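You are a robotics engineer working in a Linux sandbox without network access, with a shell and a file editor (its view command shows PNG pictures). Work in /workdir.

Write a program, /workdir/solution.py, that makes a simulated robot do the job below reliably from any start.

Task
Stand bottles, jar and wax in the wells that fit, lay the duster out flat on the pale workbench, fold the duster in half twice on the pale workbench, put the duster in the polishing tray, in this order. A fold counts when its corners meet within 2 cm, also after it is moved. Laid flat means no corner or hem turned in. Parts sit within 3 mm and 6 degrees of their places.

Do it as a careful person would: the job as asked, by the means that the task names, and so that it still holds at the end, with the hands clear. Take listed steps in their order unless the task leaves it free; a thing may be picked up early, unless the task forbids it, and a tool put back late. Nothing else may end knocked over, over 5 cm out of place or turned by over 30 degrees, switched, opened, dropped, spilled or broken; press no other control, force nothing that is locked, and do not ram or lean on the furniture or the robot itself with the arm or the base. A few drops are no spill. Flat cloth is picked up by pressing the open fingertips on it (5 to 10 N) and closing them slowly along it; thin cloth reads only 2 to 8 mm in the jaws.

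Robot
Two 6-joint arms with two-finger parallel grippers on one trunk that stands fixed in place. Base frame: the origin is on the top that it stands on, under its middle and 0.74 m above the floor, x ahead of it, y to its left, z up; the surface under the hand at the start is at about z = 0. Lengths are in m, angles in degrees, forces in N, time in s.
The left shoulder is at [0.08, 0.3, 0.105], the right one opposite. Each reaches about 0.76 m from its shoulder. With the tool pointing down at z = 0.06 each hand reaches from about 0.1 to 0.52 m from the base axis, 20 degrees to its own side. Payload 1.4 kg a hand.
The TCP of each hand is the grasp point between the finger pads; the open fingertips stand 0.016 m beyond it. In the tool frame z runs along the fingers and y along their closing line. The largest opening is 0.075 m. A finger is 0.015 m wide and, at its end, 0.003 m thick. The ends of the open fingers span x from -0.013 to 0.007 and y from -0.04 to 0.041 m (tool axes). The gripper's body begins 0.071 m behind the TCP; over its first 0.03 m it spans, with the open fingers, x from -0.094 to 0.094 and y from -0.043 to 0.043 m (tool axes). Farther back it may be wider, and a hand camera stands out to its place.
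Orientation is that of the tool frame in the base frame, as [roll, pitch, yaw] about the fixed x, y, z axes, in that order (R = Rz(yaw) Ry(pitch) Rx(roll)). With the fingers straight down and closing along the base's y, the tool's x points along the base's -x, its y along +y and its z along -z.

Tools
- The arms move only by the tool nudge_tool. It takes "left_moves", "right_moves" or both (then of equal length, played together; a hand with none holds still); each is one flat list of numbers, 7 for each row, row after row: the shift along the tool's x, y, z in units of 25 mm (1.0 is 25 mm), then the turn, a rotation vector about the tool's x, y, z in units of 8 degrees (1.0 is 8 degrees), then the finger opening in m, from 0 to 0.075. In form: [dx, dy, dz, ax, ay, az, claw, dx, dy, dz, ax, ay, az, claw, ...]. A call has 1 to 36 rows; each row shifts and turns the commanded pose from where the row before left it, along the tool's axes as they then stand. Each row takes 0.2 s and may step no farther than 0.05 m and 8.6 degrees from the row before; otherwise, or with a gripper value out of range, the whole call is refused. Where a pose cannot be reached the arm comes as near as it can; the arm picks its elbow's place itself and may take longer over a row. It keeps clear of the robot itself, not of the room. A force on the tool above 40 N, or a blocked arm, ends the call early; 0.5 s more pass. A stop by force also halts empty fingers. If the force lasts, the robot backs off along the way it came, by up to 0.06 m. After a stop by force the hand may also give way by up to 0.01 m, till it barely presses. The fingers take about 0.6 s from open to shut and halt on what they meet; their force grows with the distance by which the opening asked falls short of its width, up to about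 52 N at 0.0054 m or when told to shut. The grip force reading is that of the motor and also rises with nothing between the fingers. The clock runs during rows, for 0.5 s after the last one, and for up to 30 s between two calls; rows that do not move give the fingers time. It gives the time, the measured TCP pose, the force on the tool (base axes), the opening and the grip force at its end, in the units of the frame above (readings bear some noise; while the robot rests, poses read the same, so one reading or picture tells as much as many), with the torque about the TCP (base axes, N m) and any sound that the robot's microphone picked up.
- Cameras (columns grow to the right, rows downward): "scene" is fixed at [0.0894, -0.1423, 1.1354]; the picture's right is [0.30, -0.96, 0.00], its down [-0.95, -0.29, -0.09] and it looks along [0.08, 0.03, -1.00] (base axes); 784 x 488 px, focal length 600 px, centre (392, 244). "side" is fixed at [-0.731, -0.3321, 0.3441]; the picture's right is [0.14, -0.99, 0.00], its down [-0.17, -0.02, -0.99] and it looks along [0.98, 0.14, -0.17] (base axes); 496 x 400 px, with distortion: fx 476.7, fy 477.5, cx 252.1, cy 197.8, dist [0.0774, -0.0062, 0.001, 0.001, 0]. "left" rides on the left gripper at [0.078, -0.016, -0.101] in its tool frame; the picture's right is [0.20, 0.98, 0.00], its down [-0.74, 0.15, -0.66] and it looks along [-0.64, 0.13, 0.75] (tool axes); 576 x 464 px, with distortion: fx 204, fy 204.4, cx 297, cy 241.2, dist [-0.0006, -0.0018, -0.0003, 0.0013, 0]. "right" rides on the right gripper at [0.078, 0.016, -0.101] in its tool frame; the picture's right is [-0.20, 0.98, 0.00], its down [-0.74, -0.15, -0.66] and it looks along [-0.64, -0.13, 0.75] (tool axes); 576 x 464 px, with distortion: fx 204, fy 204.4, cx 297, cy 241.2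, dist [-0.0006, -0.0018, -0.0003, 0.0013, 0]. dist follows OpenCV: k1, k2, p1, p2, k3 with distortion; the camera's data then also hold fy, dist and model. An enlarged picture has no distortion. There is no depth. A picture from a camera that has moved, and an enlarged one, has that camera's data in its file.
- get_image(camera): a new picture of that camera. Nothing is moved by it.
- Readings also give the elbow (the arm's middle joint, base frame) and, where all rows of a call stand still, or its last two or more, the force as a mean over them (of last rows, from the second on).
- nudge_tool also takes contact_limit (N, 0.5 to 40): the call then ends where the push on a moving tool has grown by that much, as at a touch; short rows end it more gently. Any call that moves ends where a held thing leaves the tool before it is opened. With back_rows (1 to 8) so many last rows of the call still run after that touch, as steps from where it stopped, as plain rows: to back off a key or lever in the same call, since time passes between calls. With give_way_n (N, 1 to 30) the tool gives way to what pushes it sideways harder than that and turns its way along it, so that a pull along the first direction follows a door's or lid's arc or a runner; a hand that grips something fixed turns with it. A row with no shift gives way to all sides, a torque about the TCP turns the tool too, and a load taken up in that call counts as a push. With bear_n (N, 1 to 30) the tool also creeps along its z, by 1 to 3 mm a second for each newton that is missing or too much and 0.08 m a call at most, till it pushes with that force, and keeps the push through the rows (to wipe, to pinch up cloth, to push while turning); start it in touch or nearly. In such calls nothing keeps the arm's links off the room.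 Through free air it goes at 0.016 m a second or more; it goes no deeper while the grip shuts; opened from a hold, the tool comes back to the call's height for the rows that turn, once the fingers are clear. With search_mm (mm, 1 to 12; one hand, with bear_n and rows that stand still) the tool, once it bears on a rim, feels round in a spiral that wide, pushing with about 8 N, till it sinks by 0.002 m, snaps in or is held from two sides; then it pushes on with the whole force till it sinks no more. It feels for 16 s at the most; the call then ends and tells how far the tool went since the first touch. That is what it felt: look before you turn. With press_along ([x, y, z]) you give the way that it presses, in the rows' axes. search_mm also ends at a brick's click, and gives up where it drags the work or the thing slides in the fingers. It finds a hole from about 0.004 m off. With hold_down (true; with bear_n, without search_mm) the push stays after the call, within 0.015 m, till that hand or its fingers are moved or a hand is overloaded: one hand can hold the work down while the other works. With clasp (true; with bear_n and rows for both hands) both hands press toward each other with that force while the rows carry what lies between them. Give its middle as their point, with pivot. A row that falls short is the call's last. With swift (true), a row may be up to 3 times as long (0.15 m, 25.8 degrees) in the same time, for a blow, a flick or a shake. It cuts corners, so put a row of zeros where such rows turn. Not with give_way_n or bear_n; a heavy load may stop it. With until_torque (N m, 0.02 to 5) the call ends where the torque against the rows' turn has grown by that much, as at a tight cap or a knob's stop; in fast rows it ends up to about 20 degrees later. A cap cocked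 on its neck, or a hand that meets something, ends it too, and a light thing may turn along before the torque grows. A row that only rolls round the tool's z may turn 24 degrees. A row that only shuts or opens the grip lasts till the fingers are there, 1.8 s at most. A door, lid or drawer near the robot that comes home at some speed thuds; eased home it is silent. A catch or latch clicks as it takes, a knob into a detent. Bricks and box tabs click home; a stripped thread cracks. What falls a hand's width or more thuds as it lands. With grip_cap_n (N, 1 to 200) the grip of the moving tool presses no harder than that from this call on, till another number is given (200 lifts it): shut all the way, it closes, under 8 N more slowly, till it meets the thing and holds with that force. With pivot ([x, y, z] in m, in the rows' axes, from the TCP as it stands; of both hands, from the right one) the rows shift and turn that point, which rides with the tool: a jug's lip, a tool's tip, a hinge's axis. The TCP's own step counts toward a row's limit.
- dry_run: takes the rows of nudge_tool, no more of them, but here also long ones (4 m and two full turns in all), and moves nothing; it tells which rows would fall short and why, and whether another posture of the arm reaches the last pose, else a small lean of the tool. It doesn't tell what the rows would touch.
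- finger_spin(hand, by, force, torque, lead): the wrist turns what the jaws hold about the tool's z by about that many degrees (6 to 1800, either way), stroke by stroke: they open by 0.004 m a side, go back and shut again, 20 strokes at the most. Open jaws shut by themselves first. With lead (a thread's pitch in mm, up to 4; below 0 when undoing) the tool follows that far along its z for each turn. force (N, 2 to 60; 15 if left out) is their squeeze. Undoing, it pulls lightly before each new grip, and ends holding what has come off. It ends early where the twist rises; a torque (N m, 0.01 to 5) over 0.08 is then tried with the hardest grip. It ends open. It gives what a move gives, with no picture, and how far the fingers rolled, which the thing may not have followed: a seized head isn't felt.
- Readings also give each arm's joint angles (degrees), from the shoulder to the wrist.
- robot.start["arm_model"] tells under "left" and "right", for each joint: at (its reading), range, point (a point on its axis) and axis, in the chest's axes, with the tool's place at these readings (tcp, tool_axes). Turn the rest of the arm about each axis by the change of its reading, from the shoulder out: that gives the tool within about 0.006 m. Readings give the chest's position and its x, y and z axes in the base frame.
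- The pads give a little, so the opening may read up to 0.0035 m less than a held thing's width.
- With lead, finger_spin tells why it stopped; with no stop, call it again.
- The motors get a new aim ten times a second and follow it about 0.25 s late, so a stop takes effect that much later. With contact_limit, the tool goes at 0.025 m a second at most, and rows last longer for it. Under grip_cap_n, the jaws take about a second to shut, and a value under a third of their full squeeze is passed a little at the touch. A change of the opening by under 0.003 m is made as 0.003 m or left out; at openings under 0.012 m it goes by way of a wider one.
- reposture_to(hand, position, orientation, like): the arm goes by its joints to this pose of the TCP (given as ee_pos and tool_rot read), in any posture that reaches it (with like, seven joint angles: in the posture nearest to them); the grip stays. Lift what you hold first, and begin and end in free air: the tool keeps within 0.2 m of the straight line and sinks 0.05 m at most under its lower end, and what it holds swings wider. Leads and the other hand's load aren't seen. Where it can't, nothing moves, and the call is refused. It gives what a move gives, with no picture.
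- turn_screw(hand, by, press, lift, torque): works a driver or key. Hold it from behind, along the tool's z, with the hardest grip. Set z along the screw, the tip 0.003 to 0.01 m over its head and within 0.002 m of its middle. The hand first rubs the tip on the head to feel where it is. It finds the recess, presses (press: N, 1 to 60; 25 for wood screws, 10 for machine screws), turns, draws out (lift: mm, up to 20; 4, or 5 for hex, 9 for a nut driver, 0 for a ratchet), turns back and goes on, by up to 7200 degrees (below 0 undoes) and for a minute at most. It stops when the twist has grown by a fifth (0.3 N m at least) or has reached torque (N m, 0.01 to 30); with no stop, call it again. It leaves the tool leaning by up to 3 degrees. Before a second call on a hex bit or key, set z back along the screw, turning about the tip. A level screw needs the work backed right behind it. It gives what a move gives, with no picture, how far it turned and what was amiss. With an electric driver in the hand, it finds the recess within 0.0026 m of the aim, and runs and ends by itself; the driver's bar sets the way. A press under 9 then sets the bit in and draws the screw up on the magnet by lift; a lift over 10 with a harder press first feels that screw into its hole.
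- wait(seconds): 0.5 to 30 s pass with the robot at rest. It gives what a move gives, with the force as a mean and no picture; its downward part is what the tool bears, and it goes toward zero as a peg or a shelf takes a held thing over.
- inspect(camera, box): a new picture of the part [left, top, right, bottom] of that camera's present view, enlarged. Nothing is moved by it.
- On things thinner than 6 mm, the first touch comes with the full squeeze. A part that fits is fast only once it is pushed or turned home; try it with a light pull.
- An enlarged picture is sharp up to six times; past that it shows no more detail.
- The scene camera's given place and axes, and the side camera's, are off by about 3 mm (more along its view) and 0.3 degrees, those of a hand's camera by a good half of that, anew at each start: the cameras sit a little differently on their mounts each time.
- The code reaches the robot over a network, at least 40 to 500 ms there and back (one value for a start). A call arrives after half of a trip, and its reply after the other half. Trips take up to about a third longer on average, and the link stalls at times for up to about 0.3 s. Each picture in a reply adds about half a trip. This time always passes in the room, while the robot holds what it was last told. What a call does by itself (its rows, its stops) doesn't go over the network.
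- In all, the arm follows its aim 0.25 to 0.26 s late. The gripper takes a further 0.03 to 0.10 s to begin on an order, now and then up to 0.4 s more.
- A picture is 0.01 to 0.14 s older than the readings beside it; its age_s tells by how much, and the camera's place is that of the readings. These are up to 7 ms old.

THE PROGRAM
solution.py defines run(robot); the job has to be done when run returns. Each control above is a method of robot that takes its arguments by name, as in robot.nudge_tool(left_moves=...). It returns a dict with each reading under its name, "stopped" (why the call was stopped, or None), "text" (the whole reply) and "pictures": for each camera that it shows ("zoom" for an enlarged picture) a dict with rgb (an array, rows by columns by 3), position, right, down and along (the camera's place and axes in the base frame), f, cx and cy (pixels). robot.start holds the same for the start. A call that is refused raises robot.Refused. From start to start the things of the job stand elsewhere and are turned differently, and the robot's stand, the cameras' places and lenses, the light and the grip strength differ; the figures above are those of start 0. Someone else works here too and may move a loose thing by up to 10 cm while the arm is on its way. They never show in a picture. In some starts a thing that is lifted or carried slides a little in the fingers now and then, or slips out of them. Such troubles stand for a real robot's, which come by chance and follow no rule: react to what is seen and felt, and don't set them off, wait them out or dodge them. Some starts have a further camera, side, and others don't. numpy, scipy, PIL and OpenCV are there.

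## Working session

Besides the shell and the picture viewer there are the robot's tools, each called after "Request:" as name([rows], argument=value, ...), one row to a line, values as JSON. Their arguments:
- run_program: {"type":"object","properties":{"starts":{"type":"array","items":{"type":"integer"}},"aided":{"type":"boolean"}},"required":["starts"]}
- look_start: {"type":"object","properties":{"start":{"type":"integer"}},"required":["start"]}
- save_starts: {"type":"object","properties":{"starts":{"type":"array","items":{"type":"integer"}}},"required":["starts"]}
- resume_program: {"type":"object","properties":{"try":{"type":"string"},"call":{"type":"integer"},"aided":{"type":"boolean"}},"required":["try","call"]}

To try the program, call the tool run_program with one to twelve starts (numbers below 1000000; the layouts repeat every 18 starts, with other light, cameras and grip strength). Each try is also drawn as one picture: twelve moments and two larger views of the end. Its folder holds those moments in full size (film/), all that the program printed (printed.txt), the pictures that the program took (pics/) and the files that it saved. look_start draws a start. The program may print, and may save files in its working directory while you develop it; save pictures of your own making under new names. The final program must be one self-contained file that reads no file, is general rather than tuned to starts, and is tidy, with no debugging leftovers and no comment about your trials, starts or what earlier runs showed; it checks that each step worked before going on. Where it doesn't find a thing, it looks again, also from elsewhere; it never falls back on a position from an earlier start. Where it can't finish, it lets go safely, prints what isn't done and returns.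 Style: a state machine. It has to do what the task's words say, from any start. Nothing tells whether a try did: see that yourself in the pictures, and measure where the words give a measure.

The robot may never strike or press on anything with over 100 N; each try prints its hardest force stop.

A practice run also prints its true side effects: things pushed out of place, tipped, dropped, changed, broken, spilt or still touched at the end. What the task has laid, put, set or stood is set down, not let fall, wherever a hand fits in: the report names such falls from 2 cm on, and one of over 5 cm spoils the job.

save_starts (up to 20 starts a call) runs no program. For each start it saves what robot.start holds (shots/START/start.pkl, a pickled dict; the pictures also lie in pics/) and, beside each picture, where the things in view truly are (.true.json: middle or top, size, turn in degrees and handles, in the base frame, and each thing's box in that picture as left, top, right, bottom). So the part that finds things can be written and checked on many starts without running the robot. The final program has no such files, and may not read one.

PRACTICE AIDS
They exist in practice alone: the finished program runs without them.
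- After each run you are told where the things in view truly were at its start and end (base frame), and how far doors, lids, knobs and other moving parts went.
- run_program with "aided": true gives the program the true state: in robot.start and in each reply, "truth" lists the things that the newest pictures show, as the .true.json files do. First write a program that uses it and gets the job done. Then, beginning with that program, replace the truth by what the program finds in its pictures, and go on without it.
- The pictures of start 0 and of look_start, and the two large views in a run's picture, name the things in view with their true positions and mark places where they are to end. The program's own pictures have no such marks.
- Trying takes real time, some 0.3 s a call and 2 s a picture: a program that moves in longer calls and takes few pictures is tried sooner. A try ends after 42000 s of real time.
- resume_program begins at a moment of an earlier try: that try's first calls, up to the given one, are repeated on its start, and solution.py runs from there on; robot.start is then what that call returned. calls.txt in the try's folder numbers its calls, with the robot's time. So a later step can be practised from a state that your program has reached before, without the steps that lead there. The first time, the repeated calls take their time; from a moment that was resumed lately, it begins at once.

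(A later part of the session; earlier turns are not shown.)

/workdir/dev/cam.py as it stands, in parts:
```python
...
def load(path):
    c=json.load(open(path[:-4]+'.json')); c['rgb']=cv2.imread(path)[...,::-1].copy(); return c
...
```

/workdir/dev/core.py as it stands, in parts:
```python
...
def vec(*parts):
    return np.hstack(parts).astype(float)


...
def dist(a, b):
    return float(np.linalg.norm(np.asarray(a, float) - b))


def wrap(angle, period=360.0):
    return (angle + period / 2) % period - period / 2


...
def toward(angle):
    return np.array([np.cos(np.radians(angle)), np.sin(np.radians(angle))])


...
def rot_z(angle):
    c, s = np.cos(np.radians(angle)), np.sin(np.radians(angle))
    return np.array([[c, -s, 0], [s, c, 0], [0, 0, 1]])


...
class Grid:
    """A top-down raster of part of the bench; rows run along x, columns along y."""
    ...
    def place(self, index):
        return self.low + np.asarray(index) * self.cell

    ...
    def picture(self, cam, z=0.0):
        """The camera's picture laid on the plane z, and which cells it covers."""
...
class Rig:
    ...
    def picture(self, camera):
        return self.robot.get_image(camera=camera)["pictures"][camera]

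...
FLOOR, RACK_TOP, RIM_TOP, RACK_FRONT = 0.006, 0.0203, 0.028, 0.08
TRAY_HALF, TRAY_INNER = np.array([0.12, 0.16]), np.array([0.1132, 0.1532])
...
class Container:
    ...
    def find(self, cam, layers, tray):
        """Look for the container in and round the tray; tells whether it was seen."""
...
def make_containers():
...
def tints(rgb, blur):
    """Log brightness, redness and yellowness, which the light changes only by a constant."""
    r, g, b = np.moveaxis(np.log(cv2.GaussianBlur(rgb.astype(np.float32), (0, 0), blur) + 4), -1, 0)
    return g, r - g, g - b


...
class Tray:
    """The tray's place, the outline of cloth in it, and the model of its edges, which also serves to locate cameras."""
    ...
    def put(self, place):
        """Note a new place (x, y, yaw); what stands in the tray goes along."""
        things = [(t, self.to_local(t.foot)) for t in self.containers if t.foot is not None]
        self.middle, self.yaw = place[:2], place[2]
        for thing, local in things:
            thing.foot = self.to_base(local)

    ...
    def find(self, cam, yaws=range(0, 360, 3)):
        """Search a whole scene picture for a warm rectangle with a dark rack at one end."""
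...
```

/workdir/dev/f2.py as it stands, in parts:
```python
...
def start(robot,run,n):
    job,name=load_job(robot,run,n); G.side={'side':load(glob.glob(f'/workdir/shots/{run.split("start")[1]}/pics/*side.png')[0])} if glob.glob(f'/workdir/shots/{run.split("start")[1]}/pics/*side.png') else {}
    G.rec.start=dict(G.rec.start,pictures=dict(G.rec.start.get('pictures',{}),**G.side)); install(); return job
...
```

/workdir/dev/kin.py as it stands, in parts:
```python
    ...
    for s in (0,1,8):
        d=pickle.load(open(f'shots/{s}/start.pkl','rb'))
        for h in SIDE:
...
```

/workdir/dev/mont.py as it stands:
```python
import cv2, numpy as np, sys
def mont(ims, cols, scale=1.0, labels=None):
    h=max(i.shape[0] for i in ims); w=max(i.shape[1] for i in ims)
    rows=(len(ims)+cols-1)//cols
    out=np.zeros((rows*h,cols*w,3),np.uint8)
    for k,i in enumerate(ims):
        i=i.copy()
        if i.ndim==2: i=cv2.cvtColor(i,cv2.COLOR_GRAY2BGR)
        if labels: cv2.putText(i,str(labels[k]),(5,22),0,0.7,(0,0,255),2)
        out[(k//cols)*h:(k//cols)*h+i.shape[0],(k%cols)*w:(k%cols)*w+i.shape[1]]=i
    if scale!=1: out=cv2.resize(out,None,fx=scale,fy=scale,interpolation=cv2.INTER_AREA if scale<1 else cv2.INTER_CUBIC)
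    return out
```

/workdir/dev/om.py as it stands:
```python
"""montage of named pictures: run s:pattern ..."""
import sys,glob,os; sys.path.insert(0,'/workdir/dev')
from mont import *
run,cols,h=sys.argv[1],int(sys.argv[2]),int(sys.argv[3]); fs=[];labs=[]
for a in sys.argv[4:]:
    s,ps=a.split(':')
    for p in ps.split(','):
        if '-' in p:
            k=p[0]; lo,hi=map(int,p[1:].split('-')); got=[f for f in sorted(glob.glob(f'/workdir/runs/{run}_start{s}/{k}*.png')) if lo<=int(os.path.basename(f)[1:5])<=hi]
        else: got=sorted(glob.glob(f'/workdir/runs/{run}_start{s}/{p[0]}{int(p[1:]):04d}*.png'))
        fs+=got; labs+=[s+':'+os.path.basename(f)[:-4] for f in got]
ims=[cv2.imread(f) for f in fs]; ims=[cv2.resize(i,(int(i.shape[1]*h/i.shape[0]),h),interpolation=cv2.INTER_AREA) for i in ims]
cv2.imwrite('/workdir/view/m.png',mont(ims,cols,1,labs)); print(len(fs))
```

```bash
cd /workdir; cat parts/30_tray.py; sed -n 1,60p parts/50_slide.py
```

```text
# ------------------------------------------------------ the tray and its things

FLOOR, RACK_TOP, RIM_TOP, RACK_FRONT = 0.006, 0.0203, 0.028, 0.08
TRAY_HALF, TRAY_INNER = np.array([0.12, 0.16]), np.array([0.1132, 0.1532])
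FREE_FLOOR = np.array([0.0, -0.036])
TINT_SPREAD = np.array([0.3, 0.12, 0.16])


class Container:
    """A round container, its well in the tray's axes, and the coloured rings by which it is known.

    A ring is (height, inner radius, outer radius, tints against the tray's floor); the first is the top.
    """

    def __init__(self, name, well_x, well_radius, radius, grip_height, rings):
        self.name, self.well, self.well_radius = name, vec(well_x, 0.116), well_radius
        self.radius, self.grip_height, self.rings = radius, grip_height, rings
        self.height, self.foot, self.doubted = rings[0][0], None, np.ones(3)

    def find(self, cam, layers, tray):
        """Look for the container in and round the tray; tells whether it was seen."""
        grid = Grid(tray.middle - 0.33, tray.middle + 0.33, 0.0015)
        away = np.hypot(*(np.indices((45, 45)) - 22)) * grid.cell
        score = np.exp(-tray.gap(grid.places()) / 0.15)
        if self.foot is not None:
            score[np.linalg.norm(grid.places() - self.foot[:2], axis=2) < 0.006] *= 2.5
        for height, inner, outer, tint in self.rings:
            pixels = project(cam, np.dstack([grid.places(), np.full(grid.shape, FLOOR + height)]))
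            alike = np.exp(-0.5 * (((sample(layers, pixels) - tint) / TINT_SPREAD) ** 2).sum(-1)) * in_picture(cam, pixels)
            within, around = (cv2.filter2D(alike, -1, ring / ring.sum()) for ring in
                              ((away >= inner) & (away <= outer), abs(away - outer - 0.005) < 0.002))
            score = score * (np.sqrt(abs(within)) if inner else np.maximum(within - around, 0))
        if score.max() < 0.12:
            return False
        place = grid.place(np.unravel_index(score.argmax(), score.shape))
        level = FLOOR if tray.gap(place) == 0 else 0.0
        top = on_level(vec(place, FLOOR + self.height), cam["position"], level + self.height)
        self.foot = vec(self.fit_top(cam, layers, top)[0], level)
        return True

    def fit_top(self, cam, layers, top):
        """The middle of the circle at which the top's colour ends, and the share of it that shows clearly."""
        rays = np.array([vec(toward(angle), 0) for angle in range(0, 360, 10)])
        radius, offsets = self.rings[0][2], np.arange(-0.004, 0.0041, 0.0004)
        for _ in range(2):
            own = np.median(sample(layers, project(cam, top + 0.5 * radius * rays)), 0)
            seen = sample(layers, project(cam, top + (radius + offsets)[:, None] * rays[:, None]))
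            place, size = strongest_steps(np.minimum(np.linalg.norm(seen - own, axis=-1), 0.5), offsets)
            fit = least_squares(lambda x: rays[:, :2] @ x[:2] + x[2] - 1000 * place, np.zeros(3), loss="cauchy", f_scale=0.4)
            top = top + vec(fit.x[:2], 0) / 1000
        return top[:2], float(((abs(fit.fun) < 1) & (size > 0.04)).mean())


def make_containers():
    return [Container("shellac bottle", -0.085, 0.020, 0.0195, 0.052,
                      [(0.095, 0, 0.0095, (-0.6, -0.26, -0.38)), (0.068, 0.012, 0.018, (-0.89, 0.25, -0.2))]),
            Container("pumice jar", 0.030, 0.025, 0.0245, 0.041, [(0.055, 0, 0.0245, (-0.28, -0.5, -0.74))]),
            Container("wax stick", 0.089, 0.0165, 0.016, 0.052, [(0.075, 0, 0.016, (0.16, 0.01, 0.42))]),
            Container("oil bottle", -0.030, 0.013, 0.0125, 0.046,
                      [(0.080, 0, 0.008, (0.43, -0.24, -0.28)), (0.056, 0.008, 0.012, (-0.5, -0.37, 0.04))])]


def tints(rgb, blur):
    """Log brightness, redness and yellowness, which the light changes only by a constant."""
    r, g, b = np.moveaxis(np.log(cv2.GaussianBlur(rgb.astype(np.float32), (0, 0), blur) + 4), -1, 0)
    return g, r - g, g - b


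def edge_layers(rgb, blur):
    """The two images in which the tray's edges are sought: brightness and warmth."""
    light, red, yellow = tints(rgb, blur)
    return np.dstack([np.exp(light) / 100, 3 * red + 1.5 * yellow])


class Edges:
    """Points on a model's outlines, with normals, the layer that shows them and their sense."""

    def __init__(self):
        self.parts = []

    def add(self, points, normals, layer, sense, visible=True):
        count = len(points)
        rest = [np.broadcast_to(v, count) for v in (layer, sense, visible)]
        self.parts.append((points, np.broadcast_to(normals, points.shape), *rest))

    def arrays(self):
        return [np.concatenate(column) for column in zip(*self.parts)]


def on_level(points, eye, z):
    """Where the sight lines through the points cross the level z."""
    return points + (eye - points) * ((z - points[..., 2]) / (eye[2] - points[..., 2]))[..., None]


def hidden_by(points, eye, foot, radius, height):
    """Which points an upright cylinder hides from the eye."""
    low, run = points[:, :2], (on_level(points, eye, foot[2] + height) - points)[:, :2]
    t = np.clip(((foot[:2] - low) * run).sum(1) / ((run ** 2).sum(1) + 1e-12), 0, 1)
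    return np.linalg.norm(low + t[:, None] * run - foot[:2], axis=1) < radius


class Tray:
    """The tray's place, the outline of cloth in it, and the model of its edges, which also serves to locate cameras."""

    def __init__(self, containers):
        self.containers = containers
        self.middle, self.yaw = None, 0.0
        self.cloth = np.ones((1, 2))

    def to_base(self, local):
        return np.asarray(local) @ rot_z(self.yaw).T + vec(self.middle, 0)

    def to_local(self, points):
        return (np.asarray(points) - vec(self.middle, 0)) @ rot_z(self.yaw)

    def put(self, place):
        """Note a new place (x, y, yaw); what stands in the tray goes along."""
        things = [(t, self.to_local(t.foot)) for t in self.containers if t.foot is not None]
        self.middle, self.yaw = place[:2], place[2]
        for thing, local in things:
            thing.foot = self.to_base(local)

    def outline(self, grow=0.0, z=0.0):
        return self.to_base([vec((TRAY_HALF + grow) * s, z) for s in ((1, 1), (-1, 1), (-1, -1), (1, -1))])

    def well(self, thing):
        return self.to_base(vec(thing.well, FLOOR))

    def seated(self, thing):
        return dist(thing.foot, self.well(thing)) < 0.003

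    def gap(self, places):
        """Level distance of places from the tray's outside."""
        local = (np.asarray(places)[..., :2] - self.middle) @ rot_z(self.yaw)[:2, :2]
        return np.linalg.norm(np.maximum(abs(local) - TRAY_HALF, 0), axis=-1)

    def in_the_way(self, places):
        """Whether rim or rack stand at any of the places, so that fingers would take hold of them."""
        local = (places - self.middle) @ rot_z(self.yaw)[:2, :2]
        on_floor = (abs(local) < TRAY_INNER - 0.012).all(1) & (local[:, 1] < RACK_FRONT - 0.012)
        return not (on_floor.all() or (self.gap(places) > 0.01).all())

    def find_containers(self, cam):
        """Note where the containers stand; gives those that the picture does not show."""
        layers = np.dstack(tints(cam["rgb"], 0.6))
        floor = sample(layers, project(cam, self.to_base(patch((-0.108, -0.148), (0.108, 0.075), 25) + FLOOR * UP)))
        layers -= np.median(floor[floor[:, 2] < np.percentile(floor[:, 2], 15) + 0.15], 0)
        return [thing for thing in self.containers if not thing.find(cam, layers, self)]

    def edges(self, eye):
        """The edges that show from the eye: points, normals, layers and senses, in the base frame."""
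        eye_local, model = self.to_local(eye), Edges()
        ring = np.array([vec(toward(a), 0) for a in range(0, 360, 10)])

        def over_rim(points):
            return (abs(on_level(points, eye_local, RIM_TOP)[:, :2]) < TRAY_INNER - 0.003).all(1)

        def straight(axis, at, z, ends, count):
            points = np.column_stack([np.full(count, at), np.linspace(*ends, count), np.full(count, z)])
            return points[:, [1, 0, 2]] if axis else points

        for thing in self.containers:
            top, bottom = (vec(thing.well, z) + thing.well_radius * ring for z in (RACK_TOP, FLOOR))
            past = [np.linalg.norm(on_level(p, eye_local, z)[:, :2] - thing.well, axis=1) - thing.well_radius
                    for p, z in ((top, FLOOR), (bottom, RACK_TOP))]
            model.add(top, ring, 0, np.sign(past[0]), (abs(past[0]) > 0.003) & over_rim(top))
            model.add(bottom, ring, 0, -1, (past[1] < -0.003) & over_rim(bottom))
        front = straight(1, RACK_FRONT, RACK_TOP if eye_local[1] > RACK_FRONT else FLOOR, (-0.1, 0.1), 30)
        model.add(front, [0, -1, 0], 0, 1, over_rim(front))
        for axis, sign in itertools.product((0, 1), (-1, 1)):
            normal, out = sign * np.eye(3)[axis], sign * eye_local[axis]
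            if (axis, sign) != (1, -1):
                ends, count = ((-0.1, 0.1), 30) if axis else ((0.09, 0.143), 10)
                z = RACK_TOP if out < TRAY_INNER[axis] else 0.026
                model.add(straight(axis, sign * TRAY_INNER[axis], z, ends, count), normal, 0, 1)
            span = TRAY_HALF[1 - axis] - 0.015
            z = 0.0236 if out < TRAY_HALF[axis] else 0.005
            model.add(straight(axis, sign * (TRAY_HALF[axis] + 0.0004), z, (-span, span), 32), normal, 1, -1)
        points, normals, layers, senses, visible = model.arrays()
        points, normals = self.to_base(points), normals @ rot_z(self.yaw).T
        for thing in self.containers:
            if thing.foot is not None:
                visible = visible & ~hidden_by(points, eye, thing.foot, thing.radius + 0.005, thing.height + 0.003)
        return points[visible], normals[visible], layers[visible], senses[visible]

    def find(self, cam, yaws=range(0, 360, 3)):
        """Search a whole scene picture for a warm rectangle with a dark rack at one end."""
        grid = Grid([-0.05, -0.55], [0.75, 0.55], 0.004)
        rgb, seen = grid.picture(cam, 0.015)
        light, red, yellow = tints(rgb, 0.8)
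        wood = seen & (yellow > np.percentile(yellow[seen], 45))
        warm = np.clip((red - np.median(red[wood])) / 0.1, -0.3, 1) * seen
        rack = np.clip((np.median(light[wood]) - light) / 0.5, 0, 1) * np.clip(warm, 0, 1)
        cells = (np.moveaxis(np.indices((113, 113)), 0, -1) - 56) * grid.cell
        rough = []
        for yaw in yaws:
            local = cells @ rot_z(yaw)[:2, :2]
            inside = (abs(local) < TRAY_HALF).all(-1)
            around = (abs(local) < TRAY_HALF + 0.025).all(-1) & ~inside
            end = inside & (local[..., 1] > RACK_FRONT)
            score = sum(cv2.filter2D(layer.astype(np.float32), -1, (a / a.sum() - b / b.sum()).astype(np.float32))
                        for layer, a, b in ((warm, inside, around), (rack, end, inside & ~end)))
            rough.append((score.max(), grid.place(np.unravel_index(score.argmax(), score.shape)), yaw))
        fits = []
        while rough:
            _, middle, yaw = max(rough, key=lambda r: r[0])
            rough = [r for r in rough if abs(wrap(r[2] - yaw)) > 25]
            for rack_hidden in (0, 0.02, 0.04, 0.06):
                self.put(vec(middle + rack_hidden * toward(yaw + 90), yaw))
                fits.append((self.fit(cam, doubt=14), self.middle, self.yaw))
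        agreement, *place = max(fits, key=lambda f: f[0])
        self.put(vec(*place))
        return agreement

    def fit(self, cam, blocked=None, doubt=9):
        """Refine a place that is off by up to doubt mm; gives how well the picture agrees."""
        pixel = cam["f"] / dist(cam["position"], vec(self.middle, 0)) / 1000
        for reach in (doubt, 9, 5, 3, 1.5, 1):
            found = EdgeMatch(cam, self.edges(cam["position"]), max(reach * pixel, 2), blocked)
            if found.count < 40:
                return 0.0
            pivot = vec(self.middle, 0)
            fit = least_squares(lambda x: found.misfit(nudged(cam, vec(x[:2], 0, 0, 0, x[2]), pivot)), np.zeros(3),
                                loss="cauchy", f_scale=max(0.5, reach * pixel / 5))
            self.put(vec(self.middle - fit.x[:2] / 1000, self.yaw - fit.x[2]))
        return self.agreement(cam, blocked, pixel)

    def agreement(self, cam, blocked, pixel):
        """The share of edges that show where they should, along the worse of the tray's axes; 0 if the rack doesn't."""
        light = tints(cam["rgb"], 1)[0]
        rack, floor = (np.median(sample(light, project(cam, self.to_base(
            [vec(x, y, z) for x in np.linspace(-0.1, 0.1, 21) for y in ys]))))
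            for ys, z in (((0.087, 0.147), RACK_TOP), ((-0.087, -0.145), FLOOR)))
        edges = self.edges(cam["position"])
        lengthwise = abs(edges[1] @ rot_z(self.yaw))[:, 0] > 0.7
        matches = [EdgeMatch(cam, [part[group] for part in edges], max(4 * pixel, 2), blocked) for group in (lengthwise, ~lengthwise)]
        return min(match.agreement(cam, max(1.0, 2 * pixel), 0.15) for match in matches) * (floor - rack > 0.12)

    def locate_camera(self, cam, pivot, spread, search):
        """Where a hand camera truly was, from the tray's edges: camera, covariance and agreement."""
        blocked = finger_mask(cam["rgb"])
        results = []
        for change in self.likely_turns(cam, pivot, blocked) if search else [np.zeros(6)]:
            for reach in (8, 5, 3, 2):
                now = nudged(cam, change, pivot)
                found = EdgeMatch(now, self.edges(now["position"]), reach, blocked)
                if found.count < 25:
                    break
                fit = least_squares(lambda x: vec(found.misfit(nudged(cam, x, pivot)), 0.4 * x / spread), change,
                                    loss="cauchy", f_scale=max(0.4, reach / 5))
                change = fit.x
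            else:
                now = nudged(cam, change, pivot)
                at_camera = np.eye(6)
                at_camera[:3, 3:] = np.radians(1000) * np.cross(np.eye(3), now["position"] - pivot).T
                covariance = at_camera @ np.linalg.inv(fit.jac.T @ fit.jac) @ at_camera.T * 0.5
                results.append((now, covariance, found.agreement(now, 0.8)))
        return max(results, key=lambda r: r[2], default=(cam, None, 0.0))

    def likely_turns(self, cam, pivot, blocked):
        """The few turns of a camera that bring the model's edges nearest to the picture's."""
        points, normals, layers, senses = self.edges(cam["position"])
        across = image_normals(cam, points, normals)
        steps = np.arange(-7.5, 7.6, 1.5)
        changes = np.array([vec(0, 0, 0, turn) for turn in itertools.product(steps, repeat=3)])
        pixels = np.array([project(nudged(cam, x, pivot), points) for x in changes])
        image = edge_layers(cam["rgb"], 2.5)
        jump = (sample(image, pixels + 3 * across) - sample(image, pixels - 3 * across))[:, np.arange(len(points)), layers]
        usable = in_picture(cam, pixels, 3) & (sample(blocked, pixels) == 0)
        chosen = []
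        for k in np.argsort(-(np.clip(jump * senses, -0.3, 0.3) * usable).sum(1)):
            if all(abs(changes[k] - other).max() > 2 for other in chosen):
                chosen.append(changes[k])
                if len(chosen) == 4:
                    break
        return chosen


def finger_mask(rgb):
    """The dark grey gripper in the lower part of a hand picture."""
    smooth = cv2.GaussianBlur(rgb.astype(np.float32), (0, 0), 1.5)
    most, least = smooth.max(2), smooth.min(2)
    mask = (most - least < 0.22 * most + 3) & (most < 110)
    mask[:int(0.41 * len(mask))] = False
    return cv2.dilate(mask.astype(np.uint8), np.ones((9, 9), np.uint8))


def image_normals(cam, points, normals):
    """Unit vectors in the picture across level edges, on the side of their normals."""
    pixels = project(cam, points)
    across = (project(cam, points + 1e-4 * np.cross(normals, UP)) - pixels)[:, ::-1] * [1, -1]
    across /= np.linalg.norm(across, axis=1, keepdims=True) + 1e-12
    return across * np.sign(((project(cam, points + 1e-4 * normals) - pixels) * across).sum(1))[:, None]


def strongest_steps(profiles, offsets):
    """Place and size of the steepest rise in each profile, favouring the middle."""
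    slope, offsets = profiles[:, 2:] - profiles[:, :-2], offsets[1:-1]
    k = np.clip((slope * np.exp(-0.5 * (offsets / offsets[-1]) ** 2)).argmax(1), 1, len(offsets) - 2)
    before, peak, after = (slope[np.arange(len(k)), k + d] for d in (-1, 0, 1))
    fine = 0.5 * (before - after) / np.minimum(before - 2 * peak + after, -1e-9)
    return offsets[k] + np.clip(fine, -1, 1) * (offsets[1] - offsets[0]), peak * (peak >= before) * (peak >= after)


class EdgeMatch:
    """A model's edge points paired with the edges found next to them in a picture."""

    def __init__(self, cam, edges, reach, blocked=None):
        pixels = project(cam, edges[0])
        usable = in_picture(cam, pixels, 3) & (True if blocked is None else sample(blocked, pixels) == 0)
        points, normals, layers, senses, pixels = (a[usable] for a in (*edges, pixels))
        across = image_normals(cam, points, normals)
        offsets = np.arange(-reach - 1, reach + 1.01, 0.5)
        profiles = sample(edge_layers(cam["rgb"], max(0.9, reach / 4)), pixels[:, None] + offsets[:, None] * across[:, None])
        place, size = strongest_steps(profiles[np.arange(len(points)), :, layers] * senses[:, None], offsets)
        good = size > 0.012
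        self.total, self.count = len(points), good.sum()
        self.points, self.across, self.pixels = points[good], across[good], (pixels + place[:, None] * across)[good]
        self.weight = (np.minimum(size / 0.06, 1) * np.where(layers == 1, 0.5, 1))[good]

    def distances(self, cam):
        return ((project(cam, self.points) - self.pixels) * self.across).sum(1)

    def misfit(self, cam):
        return self.distances(cam) * self.weight

    def agreement(self, cam, within, weight=0.0):
        return float(((abs(self.distances(cam)) < within) & (self.weight > weight)).sum() / max(self.total, 1))

# ----------------------------------------------------------- sliding the tray

RIM_SPOTS = ([(vec(side * 0.1166, y), 90) for side in (-1, 1) for y in (-0.13, -0.09, -0.04, 0.0, 0.04)]
             + [(vec(x, -0.1566), 0) for x in (-0.08, 0.0, 0.08)])


def tray_from_above(room):
    """Measure the tray's place with the scene camera; gives the enlarged picture, or None."""
    rig, tray = room.rig, room.tray
    for again in (False, True):
        if again:
            believed = vec(tray.middle, tray.yaw)
            if tray.find(rig.picture("scene"), tray.yaw + np.arange(-51, 52, 3)) < 0.25:
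                tray.put(believed)
                break
        points = tray.to_base(patch((-0.13, -0.17), (0.13, 0.17)))
        room.clear_view(points)
        view = rig.close_up("scene", rig.scene, np.vstack([tray.outline(0.02), tray.outline(0, 0.1)]))
        blocked, believed = room.arm_mask(view), vec(tray.middle, tray.yaw)
        pixels = project(view, points)
        shown = in_picture(view, pixels) & (sample(blocked, pixels) == 0)
        if shown.mean() > 0.55 and tray.fit(view, blocked, 20) > (0.3 if again else 0.48):
            return view
        tray.put(believed)
    return None


def find_tray(room):
    """Measure the tray's place, from above or else with a hand camera; gives the picture."""
    view, tray = tray_from_above(room), room.tray
    if view is not None:
        return view
    for arm in sorted((a for a in room.rig.arms if a.calibrated), key=lambda a: -a.radius(tray.middle)):
        for q in tray_views(room, arm, 3):
            room.travel(arm, q, OPEN)
            view, believed = hand_picture(room.rig, arm), vec(tray.middle, tray.yaw)
            if tray.fit(view, finger_mask(view["rgb"]), 20) > 0.45:
                return view
            tray.put(believed)
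    raise Setback("the tray is not to be seen")


def tray_course(tray, stops):
    """Places (x, y, yaw) of the tray, a small step apart, on its way through the stops."""
    course = [vec(tray.middle, tray.yaw)]
    for stop in stops:
        start = course[-1]
        move = vec(stop[:2] - start[:2], wrap(stop[2] - start[2]))
        count = int(max(1, np.linalg.norm(move[:2]) / 0.012, abs(move[2]) / 3))
        course += [start + move * k / count for k in range(1, count + 1)]
    return course


def free_course(tray, goal):
    """The most direct course to the goal on which the tray clears the robot's feet."""
    feet = np.array([vec(0.1, side * y) for side in (1, -1) for y in np.linspace(0.2, 0.4, 9)]
                    + [0.05 * toward(angle) for angle in range(-90, 91, 30)])

    def gap(place):
        return np.linalg.norm(np.maximum(abs((feet - place[:2]) @ rot_z(place[2])[:2, :2]) - TRAY_HALF, 0), axis=1).min()
```

```bash
cd /workdir; tail -5 runs/143_start26/printed.txt; grep -h "wells" runs/120_start26/log.txt | head -2; python3 -c "
import json
t=json.load(open('runs/143_start26/v0004_scenez.json'))['truth']
print([ (x['name'],x.get('middle'),x.get('turn',x.get('turned'))) for x in t][:6] if isinstance(t,list) else t)
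" | cut -c1-700; python3 dev/om.py 143 4 300 26:v1-16
```

```text
calibrate: the left arm could not be calibrated
calibrate: the left arm could not be calibrated
calibrate: the left arm could not be calibrated
calibrate: the left arm could not be calibrated
Not finished: nothing is done
4 wells ['[-153,-81]', '[-187,76]', '[-41,170]', '[-181,112]'] [324,94] 244
63 wells ['[-153,-81]', '[-187,76]', '[-41,170]', '[-181,111]'] [324,94] 244
[('polishing tray', None, None), ('shellac bottle', None, None), ('oil bottle', None, None), ('pumice jar', None, None), ('wax stick', None, None), ('duster', None, None)]
8
```

View /workdir/view/m.png

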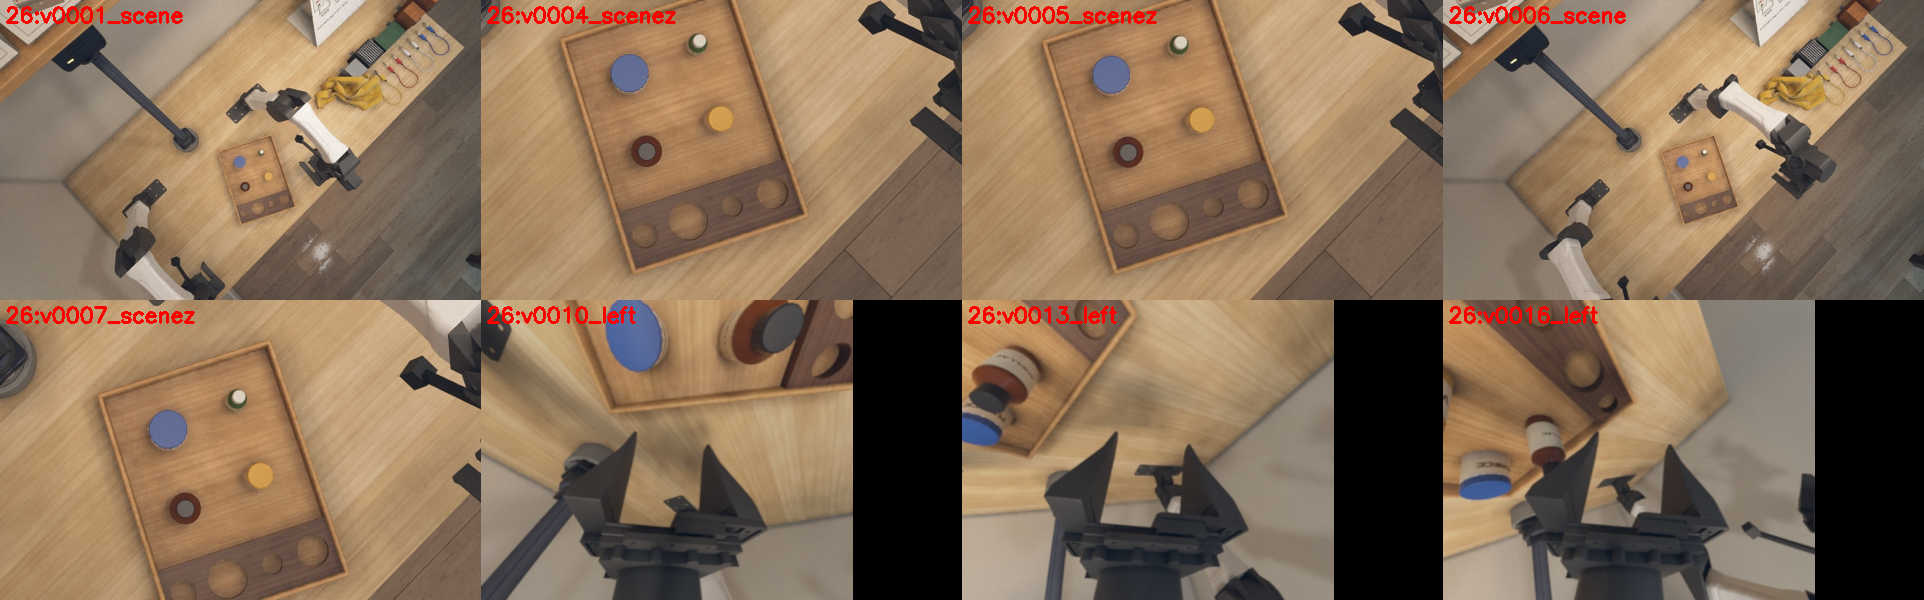

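```bash
cd /workdir; cat dev/h.py | head -60; ls dev | tr '\n' ' '; ls shots | tr '\n' ' '; cat parts/10_base.py | sed -n 1,162p
```

```text
"""dev harness: counting wrapper, checkpoints, picture dumps"""
import sys,pickle,json,glob,os,time; sys.path.insert(0,'/workdir/dev')
import numpy as np, cv2
np.set_printoptions(precision=3,suppress=True,linewidth=170)
class Rec:
    def __init__(s,robot,n=0,save=True):
        s.r=robot; s.n=n; s.start=robot.start; s.Refused=robot.Refused; s.truth={}; s.save=save; s.clock=0; s.readings=None; s.note(robot.start)
    def note(s,rep):
        for t in rep.get('truth') or []:
            if t['name'] not in s.truth or ('centre' in t)==('centre' in s.truth[t['name']]): s.truth[t['name']]=t
        s.clock=rep.get('clock',getattr(s,'clock',0))
    def __getattr__(s,name):
        if name.startswith('__'): raise AttributeError(name)
        def call(**k):
            rep=getattr(s.r,name)(**k); s.n+=1; s.note(rep); s.last=rep
            if s.save and name in('get_image','inspect'):
                c=list(rep['pictures'].values())[0]; f=f"v{s.n:04d}_{k['camera']}{'z' if name=='inspect' else ''}"
                cv2.imwrite(f+'.png',c['rgb'][...,::-1])
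                json.dump({**{a:(b.tolist() if hasattr(b,'tolist') else b) for a,b in c.items() if a!='rgb'},'truth':rep.get('truth'),'r':getattr(s,'readings',None)},open(f+'.json','w'))
            if name in('nudge_tool','wait'):
                odd=[l for l in rep['text'].split('\n') if l.strip() and not l.startswith(('clock','left_','right_','chest','left joints','right joints','stops so far'))]
                if odd: print(f'   !{s.n}',' | '.join(odd)[:330])
            if name in('nudge_tool','wait'): s.readings={a:b for a,b in rep.items() if a.startswith(('left','right'))}
            return rep
        return call
def checkpoint(rig,obj,tag=''):
    rec=rig.robot; rig.robot=None
    pickle.dump((rig,obj,rec.n,rec.truth),open(f'ck{rec.n:04d}.pkl','wb')); rig.robot=rec; print('CK',rec.n,tag,'t=%.0f'%rec.clock)
def restore(robot,run,n):
    rig,obj,n,tr=pickle.load(open(f'/workdir/runs/{run}/ck{n:04d}.pkl','rb')); rig.robot=Rec(robot,n); rig.robot.truth=tr; return rig,obj
def load(f):
    c=json.load(open(f[:-4]+'.json')); c['rgb']=cv2.imread(f)[...,::-1].copy()
    for k in('position','right','down','along'): c[k]=np.array(c[k])
    return c
__pycache__ arm1.py arm2.py ba.py build.py cal1.pkl cal1.py cal2.pkl cal3.pkl cam.py core.py cs.py cz.py dry.py ed.py ex.py exp.py f10.py f11.py f12.py f13.py f2.py f3.py f4.py f5.py f6.py f7.py f8.py f9.py fing.py flat.py g1.py g1dry.py g2.py g3.py h.py kin.py last.sh lays.py lg.py lib.py mont.py mv.py off.py om.py pick.py py reach.py rp.py sl.py smoke.py sol_batch.py solution_wrapper.py sp.py sq.py t1.py t10.py t11.py t12.py t13.py t14.py t2.py t20.py t21.py t22.py t23.py t24.py t25.py t26.py t27.py t28.py t29.py t3.py t30.py t31.py t4.py t5.py t6.py t7.py t8.py t9.py tray.py tun.py tun2.py under.py variant w.py 0 1 10 11 12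 13 14 15 16 17 18 19 2 20 21 22 23 24 25 26 27 28 29 3 30 31 32 33 34 35 4 5 6 7 8 9 """Stand four containers in their wells, spread and fold a duster, and put it in the tray."""
import contextlib
import functools
import itertools

import cv2
import numpy as np
from scipy import ndimage
from scipy.optimize import least_squares

# ------------------------------------------------------------------ geometry

UP = np.array([0.0, 0.0, 1.0])


class Setback(Exception):
    """A step did not work out; the state machine decides what follows."""


def vec(*parts):
    return np.hstack(parts).astype(float)


def unit(v):
    v = np.asarray(v, float)
    return v / (np.linalg.norm(v) + 1e-12)


def dist(a, b):
    return float(np.linalg.norm(np.asarray(a, float) - b))


def wrap(angle, period=360.0):
    return (angle + period / 2) % period - period / 2


def heading(v):
    return float(np.degrees(np.arctan2(v[1], v[0])))


def toward(angle):
    return np.array([np.cos(np.radians(angle)), np.sin(np.radians(angle))])


def rot_x(angle):
    c, s = np.cos(np.radians(angle)), np.sin(np.radians(angle))
    return np.array([[1, 0, 0], [0, c, -s], [0, s, c]])


def rot_y(angle):
    c, s = np.cos(np.radians(angle)), np.sin(np.radians(angle))
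    return np.array([[c, 0, s], [0, 1, 0], [-s, 0, c]])


def rot_z(angle):
    c, s = np.cos(np.radians(angle)), np.sin(np.radians(angle))
    return np.array([[c, -s, 0], [s, c, 0], [0, 0, 1]])


def rot(vector):
    """Rotation matrix of a rotation vector in degrees."""
    return cv2.Rodrigues(np.radians(np.asarray(vector, float)))[0]


def rotvec(R):
    """Rotation vector of a rotation matrix, in degrees."""
    axis = np.array([R[2, 1] - R[1, 2], R[0, 2] - R[2, 0], R[1, 0] - R[0, 1]]) / 2
    sine = np.linalg.norm(axis)
    return axis * np.degrees(np.arctan2(sine, (np.trace(R) - 1) / 2)) / max(sine, 1e-12)


def upright(yaw):
    """Tool pointing straight down, its camera looking along the heading yaw."""
    return rot_z(yaw) @ np.diag([-1.0, 1.0, -1.0])


def leaning(yaw, lean, lean_heading):
    """As upright, with the fingertips swung out by lean toward lean_heading."""
    return rot_z(lean_heading) @ rot_y(-lean) @ upright(yaw - lean_heading)


def attitude(yaw, lean):
    """Tool axes for a yaw and a lean about the closing line, which keeps the two fingertips level."""
    return leaning(yaw, lean, yaw)


def patch(low, high, count=7):
    """Points spread over a rectangle of the bench."""
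    return np.array([vec(x, y, 0) for x in np.linspace(low[0], high[0], count) for y in np.linspace(low[1], high[1], count)])


# ------------------------------------------------------------------- cameras

def project(cam, points):
    d = np.asarray(points, float) - cam["position"]
    z = np.maximum(d @ cam["along"], 1e-4)
    x, y = d @ cam["right"] / z, d @ cam["down"] / z
    if cam.get("dist") is not None:
        k1, k2, p1, p2, k3 = cam["dist"]
        xs, ys = np.clip(x, -2, 2), np.clip(y, -2, 2)
        r2 = xs * xs + ys * ys
        gain = 1 + r2 * (k1 + r2 * (k2 + r2 * k3))
        x, y = (x * gain + 2 * p1 * xs * ys + p2 * (r2 + 2 * xs * xs),
                y * gain + p1 * (r2 + 2 * ys * ys) + 2 * p2 * xs * ys)
    return np.stack([cam["f"] * x + cam["cx"], cam.get("fy", cam["f"]) * y + cam["cy"]], -1)


def in_picture(cam, pixels, border=0):
    rows, cols = cam["rgb"].shape[:2]
    return ((pixels > border) & (pixels < [cols - border, rows - border])).all(-1)


def sample(image, pixels):
    """Image values at pixel places given in an array of any shape."""
    shape = pixels.shape[:-1]
    flat = (pixels.reshape(-1, 2) - 0.5).astype(np.float32)
    count = len(flat)
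    flat = np.vstack([flat, np.zeros((1000 - count % 1000, 2), np.float32)]).reshape(-1, 1000, 2)
    values = cv2.remap(image, flat[..., 0], flat[..., 1], cv2.INTER_LINEAR, borderMode=cv2.BORDER_REPLICATE)
    return values.reshape(-1, *image.shape[2:])[:count].reshape(*shape, *image.shape[2:])


def carried(cam, R, shift):
    """The camera after the rigid motion x -> R x + shift."""
    return dict(cam, position=R @ cam["position"] + shift,
                right=R @ cam["right"], down=R @ cam["down"], along=R @ cam["along"])


def nudged(cam, change, pivot):
    """The camera shifted (mm) and turned (degrees) about a pivot."""
    R = rot(change[3:])
    return carried(cam, R, pivot - R @ pivot + change[:3] / 1000)


class Grid:
    """A top-down raster of part of the bench; rows run along x, columns along y."""

    def __init__(self, low, high, cell):
        self.low, self.cell = np.array(low, float), cell
        self.shape = tuple(np.ceil((np.array(high) - low) / cell).astype(int))

    def places(self):
        return self.place(np.moveaxis(np.indices(self.shape), 0, -1))

    def place(self, index):
        return self.low + np.asarray(index) * self.cell

    def index(self, place):
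        return (np.asarray(place)[..., :2] - self.low) / self.cell

    def read(self, raster, place):
        i = np.clip(np.rint(self.index(place)).astype(int), 0, np.array(self.shape) - 1)
        return raster[i[..., 0], i[..., 1]]

    def picture(self, cam, z=0.0):
        """The camera's picture laid on the plane z, and which cells it covers."""
        points = np.dstack([self.places(), np.full(self.shape, z)])
        pixels = project(cam, points)
        shrink = self.cell * cam["f"] / max(cam["position"][2], 0.1)
        rgb = cv2.GaussianBlur(cam["rgb"], (0, 0), 0.4 * shrink) if shrink > 1.5 else cam["rgb"]
        return sample(rgb, pixels), in_picture(cam, pixels, 1)
```

```bash
cd /workdir; cat > dev/t40.py <<'E'
from h import *
import core
from core import *
import sys
cam=load('runs/143_start26/v0001_scene.png')
t=Tray(make_containers())
of=Tray.fit
def fit(s,cam,blocked=None,doubt=9):
    a=vec(s.middle,s.yaw); r=of(s,cam,blocked,doubt); 
    if r>0.15: print(np.round(a,3),'->',np.round(s.middle,3),round(s.yaw,1),round(r,3))
    return r
Tray.fit=fit
print(t.find(cam),t.middle,t.yaw)
print([x for x in cam['truth'] if x['name']=='polishing tray'][0])
E
dev/py dev/t40.py; grep -n "def find_containers" -A22 parts/55_wells.py
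```

```text
[  0.322   0.098 243.   ] -> [0.323 0.093] 244.2 0.44
[  0.34    0.089 243.   ] -> [0.323 0.093] 244.2 0.44
[  0.375   0.071 243.   ] -> [0.374 0.068] 245.3 0.208
[  0.346   0.13  216.   ] -> [0.347 0.129] 215.8 0.155
[  0.358   0.114 216.   ] -> [0.354 0.111] 219.0 0.194
[  0.369   0.097 216.   ] -> [0.367 0.096] 220.5 0.153
[  0.378   0.106 153.   ] -> [0.378 0.112] 154.0 0.452
[  0.346   0.046 333.   ] -> [0.344 0.043] 333.8 0.403
[  0.29    0.066 270.   ] -> [0.293 0.07 ] 268.4 0.167
[  0.33    0.066 270.   ] -> [0.329 0.064] 266.9 0.155
[  0.35    0.066 270.   ] -> [0.354 0.063] 272.4 0.19
[  0.338   0.13  189.   ] -> [0.333 0.124] 188.4 0.153
[  0.341   0.11  189.   ] -> [0.34  0.116] 192.4 0.177
[ 0.482 -0.042 36.   ] -> [ 0.484 -0.041] 35.2 0.153
[ 0.47  -0.026 36.   ] -> [ 0.47  -0.021] 35.1 0.177
[ 0.447  0.007 36.   ] -> [0.447 0.007] 32.6 0.185
0.4523809523809524 [0.378 0.112] 153.98195344597923
{'name': 'polishing tray', 'centre': [0.322, 0.097, 0.014], 'size': [0.24, 0.32, 0.028], 'yaw': -117.0, 'tilt': 0, 'foot_top_z': [0.0, 0.028]}
7:def find_containers(room):
8-    """Measure the places of the tray and the containers, looking wider and from elsewhere if need be."""
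9-    rig, tray = room.rig, room.tray
10-    missing = set(tray.find_containers(find_tray(room)))
11-    if missing:
12-        around = patch(tray.middle - 0.25, tray.middle + 0.25)
13-        room.clear_view(around)
14-        missing &= set(tray.find_containers(rig.close_up("scene", rig.scene, around)))
15-    for arm in rig.arms:
16-        if missing and arm.calibrated:
17-            missing &= set(tray.find_containers(look_at(room, arm, tray.outline(0.05))))
18-    if missing:
19-        raise Setback("not seen standing: " + ", ".join(thing.name for thing in missing))
20-
21-
22-class Errand:
23-    """The way on which one hand takes a container to its well: stops of the container's foot, and the hand's yaws."""
24-
25-    def __init__(self, room, arm, thing, lean):
26-        self.room, self.arm, self.thing, self.lean = room, arm, thing, lean
27-        self.wide, self.loose = 2 * thing.radius + 0.018, 2 * thing.radius + 0.008
28-        self.clear = (thing.height - thing.grip_height + 0.034) * UP
29-        self.stops, self.yaws = [], (0, 0)
```

```bash
cd /workdir; cat > dev/t41.py <<'E'
from h import *
import core
from core import *
import sys,glob
def cands(self,cam,yaws=range(0,360,3)):
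        grid = Grid([-0.05, -0.55], [0.75, 0.55], 0.004)
        rgb, seen = grid.picture(cam, 0.015)
        light, red, yellow = tints(rgb, 0.8)
        wood = seen & (yellow > np.percentile(yellow[seen], 45))
        warm = np.clip((red - np.median(red[wood])) / 0.1, -0.3, 1) * seen
        rack = np.clip((np.median(light[wood]) - light) / 0.5, 0, 1) * np.clip(warm, 0, 1)
        cells = (np.moveaxis(np.indices((113, 113)), 0, -1) - 56) * grid.cell
        rough = []
        for yaw in yaws:
            local = cells @ rot_z(yaw)[:2, :2]
            inside = (abs(local) < TRAY_HALF).all(-1)
            around = (abs(local) < TRAY_HALF + 0.025).all(-1) & ~inside
            end = inside & (local[..., 1] > RACK_FRONT)
            score = sum(cv2.filter2D(layer.astype(np.float32), -1, (a / a.sum() - b / b.sum()).astype(np.float32))
                        for layer, a, b in ((warm, inside, around), (rack, end, inside & ~end)))
            rough.append((score.max(), grid.place(np.unravel_index(score.argmax(), score.shape)), yaw))
        fits = []
        while rough:
            sc, middle, yaw = max(rough, key=lambda r: r[0])
            rough = [r for r in rough if abs(wrap(r[2] - yaw)) > 25]
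            for rack_hidden in (0, 0.02, 0.04, 0.06):
                self.put(vec(middle + rack_hidden * toward(yaw + 90), yaw))
                fits.append((self.fit(cam, doubt=14), sc, self.middle, self.yaw))
        return fits
out=[]
for s in range(36):
    st=pickle.load(open(f'shots/{s}/start.pkl','rb')); cam=st['pictures']['scene']
    tr=json.load(open(glob.glob(f'shots/{s}/**/*scene*.true.json',recursive=True)[0]))
    tr=tr if isinstance(tr,list) else tr.get('things',tr)
    T=[x for x in tr if x['name']=='polishing tray' and 'centre' in x][0]
    t=Tray(make_containers()); F=cands(t,cam)
    ok=[dist(f[2],T['centre'][:2])<.015 and abs(wrap(f[3]-T['yaw']))<4 for f in F]
    good=max([f for f,o in zip(F,ok) if o],key=lambda f:f[0],default=(0,0)); bad=sorted([f for f,o in zip(F,ok) if not o],key=lambda f:-f[0])
    print(s,'good %.2f/%.2f'%good[:2],'bad',['%.2f/%.2f'%b[:2] for b in bad[:2]],'best bad rough %.2f'%max(b[1] for b in bad if abs(wrap(b[3]-T['yaw']))>10),flush=True)
E
timeout 550 dev/py dev/t41.py
```

```text
0 good 0.79/0.72 bad ['0.45/0.63', '0.40/0.72'] best bad rough 0.76
1 good 0.80/0.98 bad ['0.52/0.59', '0.42/0.59'] best bad rough 0.70
2 good 0.78/1.08 bad ['0.35/0.68', '0.33/0.80'] best bad rough 0.85
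3 good 0.54/0.67 bad ['0.28/0.74', '0.19/0.67'] best bad rough 0.74
4 good 0.68/1.15 bad ['0.36/0.68', '0.27/0.82'] best bad rough 0.82
5 good 0.75/1.23 bad ['0.34/1.23', '0.30/0.75'] best bad rough 0.89
6 good 0.66/0.95 bad ['0.34/0.77', '0.29/0.79'] best bad rough 0.79
7 good 0.74/0.93 bad ['0.22/0.73', '0.21/0.57'] best bad rough 0.74
8 good 0.51/1.09 bad ['0.46/0.59', '0.35/0.65'] best bad rough 0.72
9 good 0.88/0.89 bad ['0.46/0.69', '0.44/0.67'] best bad rough 0.73
10 good 0.75/0.98 bad ['0.37/0.83', '0.29/0.74'] best bad rough 0.87
11 good 0.75/1.25 bad ['0.32/0.62', '0.29/0.77'] best bad rough 0.83
12 good 0.56/0.94 bad ['0.38/0.47', '0.34/0.94'] best bad rough 0.66
13 good 0.58/1.01 bad ['0.43/0.69', '0.33/0.49'] best bad rough 0.75
14 good 0.87/1.43 bad ['0.40/0.73', '0.38/0.65'] best bad rough 0.94
15 good 0.61/0.66 bad ['0.40/0.75', '0.19/0.61'] best bad rough 0.75
16 good 0.65/0.85 bad ['0.29/0.85', '0.23/0.56'] best bad rough 0.85
17 good 0.58/1.10 bad ['0.37/0.70', '0.35/0.65'] best bad rough 0.84
18 good 0.61/0.81 bad ['0.44/0.65', '0.37/0.81'] best bad rough 0.76
19 good 0.58/1.07 bad ['0.43/0.51', '0.39/0.63'] best bad rough 0.70
20 good 0.75/1.17 bad ['0.52/0.58', '0.38/0.64'] best bad rough 0.85
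21 good 0.54/0.66 bad ['0.36/0.72', '0.32/0.59'] best bad rough 0.72
22 good 0.88/1.24 bad ['0.40/0.57', '0.30/0.80'] best bad rough 0.85
23 good 0.75/1.19 bad ['0.33/0.72', '0.27/1.19'] best bad rough 0.88
24 good 0.54/0.76 bad ['0.48/0.71', '0.21/0.60'] best bad rough 0.71
25 good 0.86/1.04 bad ['0.38/0.77', '0.25/1.04'] best bad rough 0.77
26 good 0.48/0.87 bad ['0.40/0.60', '0.21/0.57'] best bad rough 0.60
27 good 0.68/1.28 bad ['0.39/0.78', '0.34/0.85'] best bad rough 0.91
28 good 0.58/1.05 bad ['0.46/0.79', '0.37/0.70'] best bad rough 0.87
29 good 0.71/1.06 bad ['0.44/0.60', '0.34/0.68'] best bad rough 0.74
30 good 0.59/1.34 bad ['0.38/0.56', '0.32/0.66'] best bad rough 0.93
31 good 0.71/1.14 bad ['0.31/1.14', '0.28/0.70'] best bad rough 0.94
32 good 0.67/1.18 bad ['0.36/0.73', '0.29/0.74'] best bad rough 0.83
33 good 0.54/0.88 bad ['0.24/0.58', '0.23/0.58'] best bad rough 0.81
34 good 0.49/0.83 bad ['0.39/0.74', '0.25/0.65'] best bad rough 0.74
35 good 0.73/0.93 bad ['0.35/0.62', '0.27/0.64'] best bad rough 0.72
```

```bash
cd /workdir; awk '$1>=515 && $1<=600' runs/143_start19/log.txt | cut -c1-210 | head -40; awk '$1>=388 && $1<=416' runs/143_start23/log.txt | cut -c1-210;  awk '$1>=640 && $1<=652' runs/143_start40/log.txt | cut -c1-210; python3 dev/om.py 143 4 330 19:v529-530,v558-559 23:v404-414 32:v417-425 40:v643-650
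```

```text
517 see [[385,205,1],[381,-150,1],[379,-150,2],[382,200,8]] 0.5 top 0.01 share 0.49 [177,351,175,355] stray 5 [3,5,2,1] whole 1 [355, 355, 9, 2, 350, 350]
517 push [('[290,96]', '[-29,221]', -88.72702524814332, 0)]
527 == fold_again t=919 wall 1966 cpu 38
529 see [[368,391,1],[334,40,1],[332,40,2],[365,386,8]] 0.51 top 0.01 share 0.49 [173,349,177,356] stray 3 [2,3,2,2] whole 1 [352, 352, 9, 2, 347, 347]
529 push [('[258,234]', '[5,25]', -93.73139874012983, 0)]
538 == fold_again t=939 wall 1997 cpu 39
540 see [[371,404,1],[324,53,1],[322,54,2],[369,399,8]] 0.51 top 0.01 share 0.49 [173,350,178,349] stray 6 [1,4,6,1] whole 1 [354, 353, 8, 2, 348, 348]
540 push [('[257,244]', '[2,8]', -97.12501338376927, 0)]
546 == fold_again t=956 wall 2021 cpu 39
548 see [[372,404,1],[324,55,1],[322,55,2],[369,399,8]] 0.51 top 0.01 share 0.49 [173,348,178,350] stray 4 [2,4,4,1] whole 1 [352, 352, 9, 2, 347, 347]
548 push [('[257,245]', '[3,7]', -96.80905150817965, 0)]
556 == fold_again t=976 wall 2051 cpu 39
558 see [[372,405,1],[324,56,1],[322,56,2],[369,400,8]] 0.51 top 0.01 share 0.49 [172,348,178,351] stray 4 [2,4,4,2] whole 1 [352, 352, 9, 2, 347, 347]
558 push [('[256,246]', '[3,6]', -96.78894801043975, 0)]
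565 == fold_again t=994 wall 2082 cpu 40
567 see [[370,407,1],[327,59,1],[325,59,2],[367,402,8]] 0.51 top 0.009 share 0.49 [173,347,177,351] stray 5 [1,5,2,3] whole 1 [350, 350, 9, 2, 345, 345]
567 push [('[257,247]', '[3,3]', -96.17017278942977, 0)]
575 == fold_again t=1014 wall 2109 cpu 40
577 see [[370,407,1],[327,59,1],[325,59,2],[367,402,8]] 0.51 top 0.009 share 0.49 [172,347,177,352] stray 4 [1,4,2,2] whole 1 [350, 350, 9, 2, 345, 345]
577 push [('[256,247]', '[4,3]', -96.05419006745313, 0)]
585 == fold_again t=1033 wall 2138 cpu 40
587 see [[370,407,1],[327,59,1],[325,59,2],[367,402,8]] 0.51 top 0.009 share 0.49 [172,347,177,352] stray 4 [1,4,2,2] whole 1 [350, 350, 9, 2, 345, 345]
587 push [('[256,247]', '[4,3]', -96.07245375187779, 0)]
596 == fold_again t=1053 wall 2170 cpu 41
598 see [[370,407,1],[327,59,1],[325,59,2],[367,402,8]] 0.51 top 0.009 share 0.49 [172,347,177,352] stray 4 [1,4,2,2] whole 1 [350, 350, 9, 2, 345, 345]
598 push [('[256,247]', '[4,3]', -96.05419006745313, 0)]
390 see [[374,-149,1],[375,-143,10],[375,206,4],[377,205,3]] 0.52 top 0.013 share 0.49 [355,175,352,172] stray 6 [2,1,4,5] whole 1 [10, 355, 354, 349, 348, 2]
390 push [('[290,94]', '[-29,223]', -89.20428133820054, 0)]
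397 == fold_again t=728 wall 1597 cpu 31
406 see [[329,47,1],[331,52,10],[357,400,4],[359,399,3]] 0.52 top 0.01 share 0.50 [175,351,177,356] stray 6 [3,4,6,2] whole 0 [10, 354, 353, 349, 348, 2]
406 == spread_duster t=740 wall 1609 cpu 32
414 see [[329,47,1],[331,52,10],[357,400,4],[359,399,3]] 0.52 top 0.01 share 0.50 [175,351,177,356] stray 6 [3,4,6,2] whole 0 [10, 354, 353, 349, 348, 2]
414 take [('l', '[323,383]', -94, 0, 'c2:38'), ('r', '[299,59]', 85, 5, 'c0:32')]
643 see [[313,62,15],[304,75,14],[355,405,1],[350,402,11]] 0.51 top 0.017 share 0.49 [175,347,177,350] stray 5 [1,5,4,2] whole 0 [15, 345, 342, 334, 330, 11]
643 == spread_duster t=1346 wall 3060 cpu 49
650 see [[313,62,15],[304,75,14],[355,405,1],[350,402,11]] 0.51 top 0.017 share 0.49 [175,347,177,350] stray 5 [1,5,4,2] whole 0 [15, 345, 342, 334, 330, 11]
650 take [('l', '[324,395]', -96, -5, 'c3:26'), ('r', '[290,77]', 83, 5, 'c1:14')]
17
```

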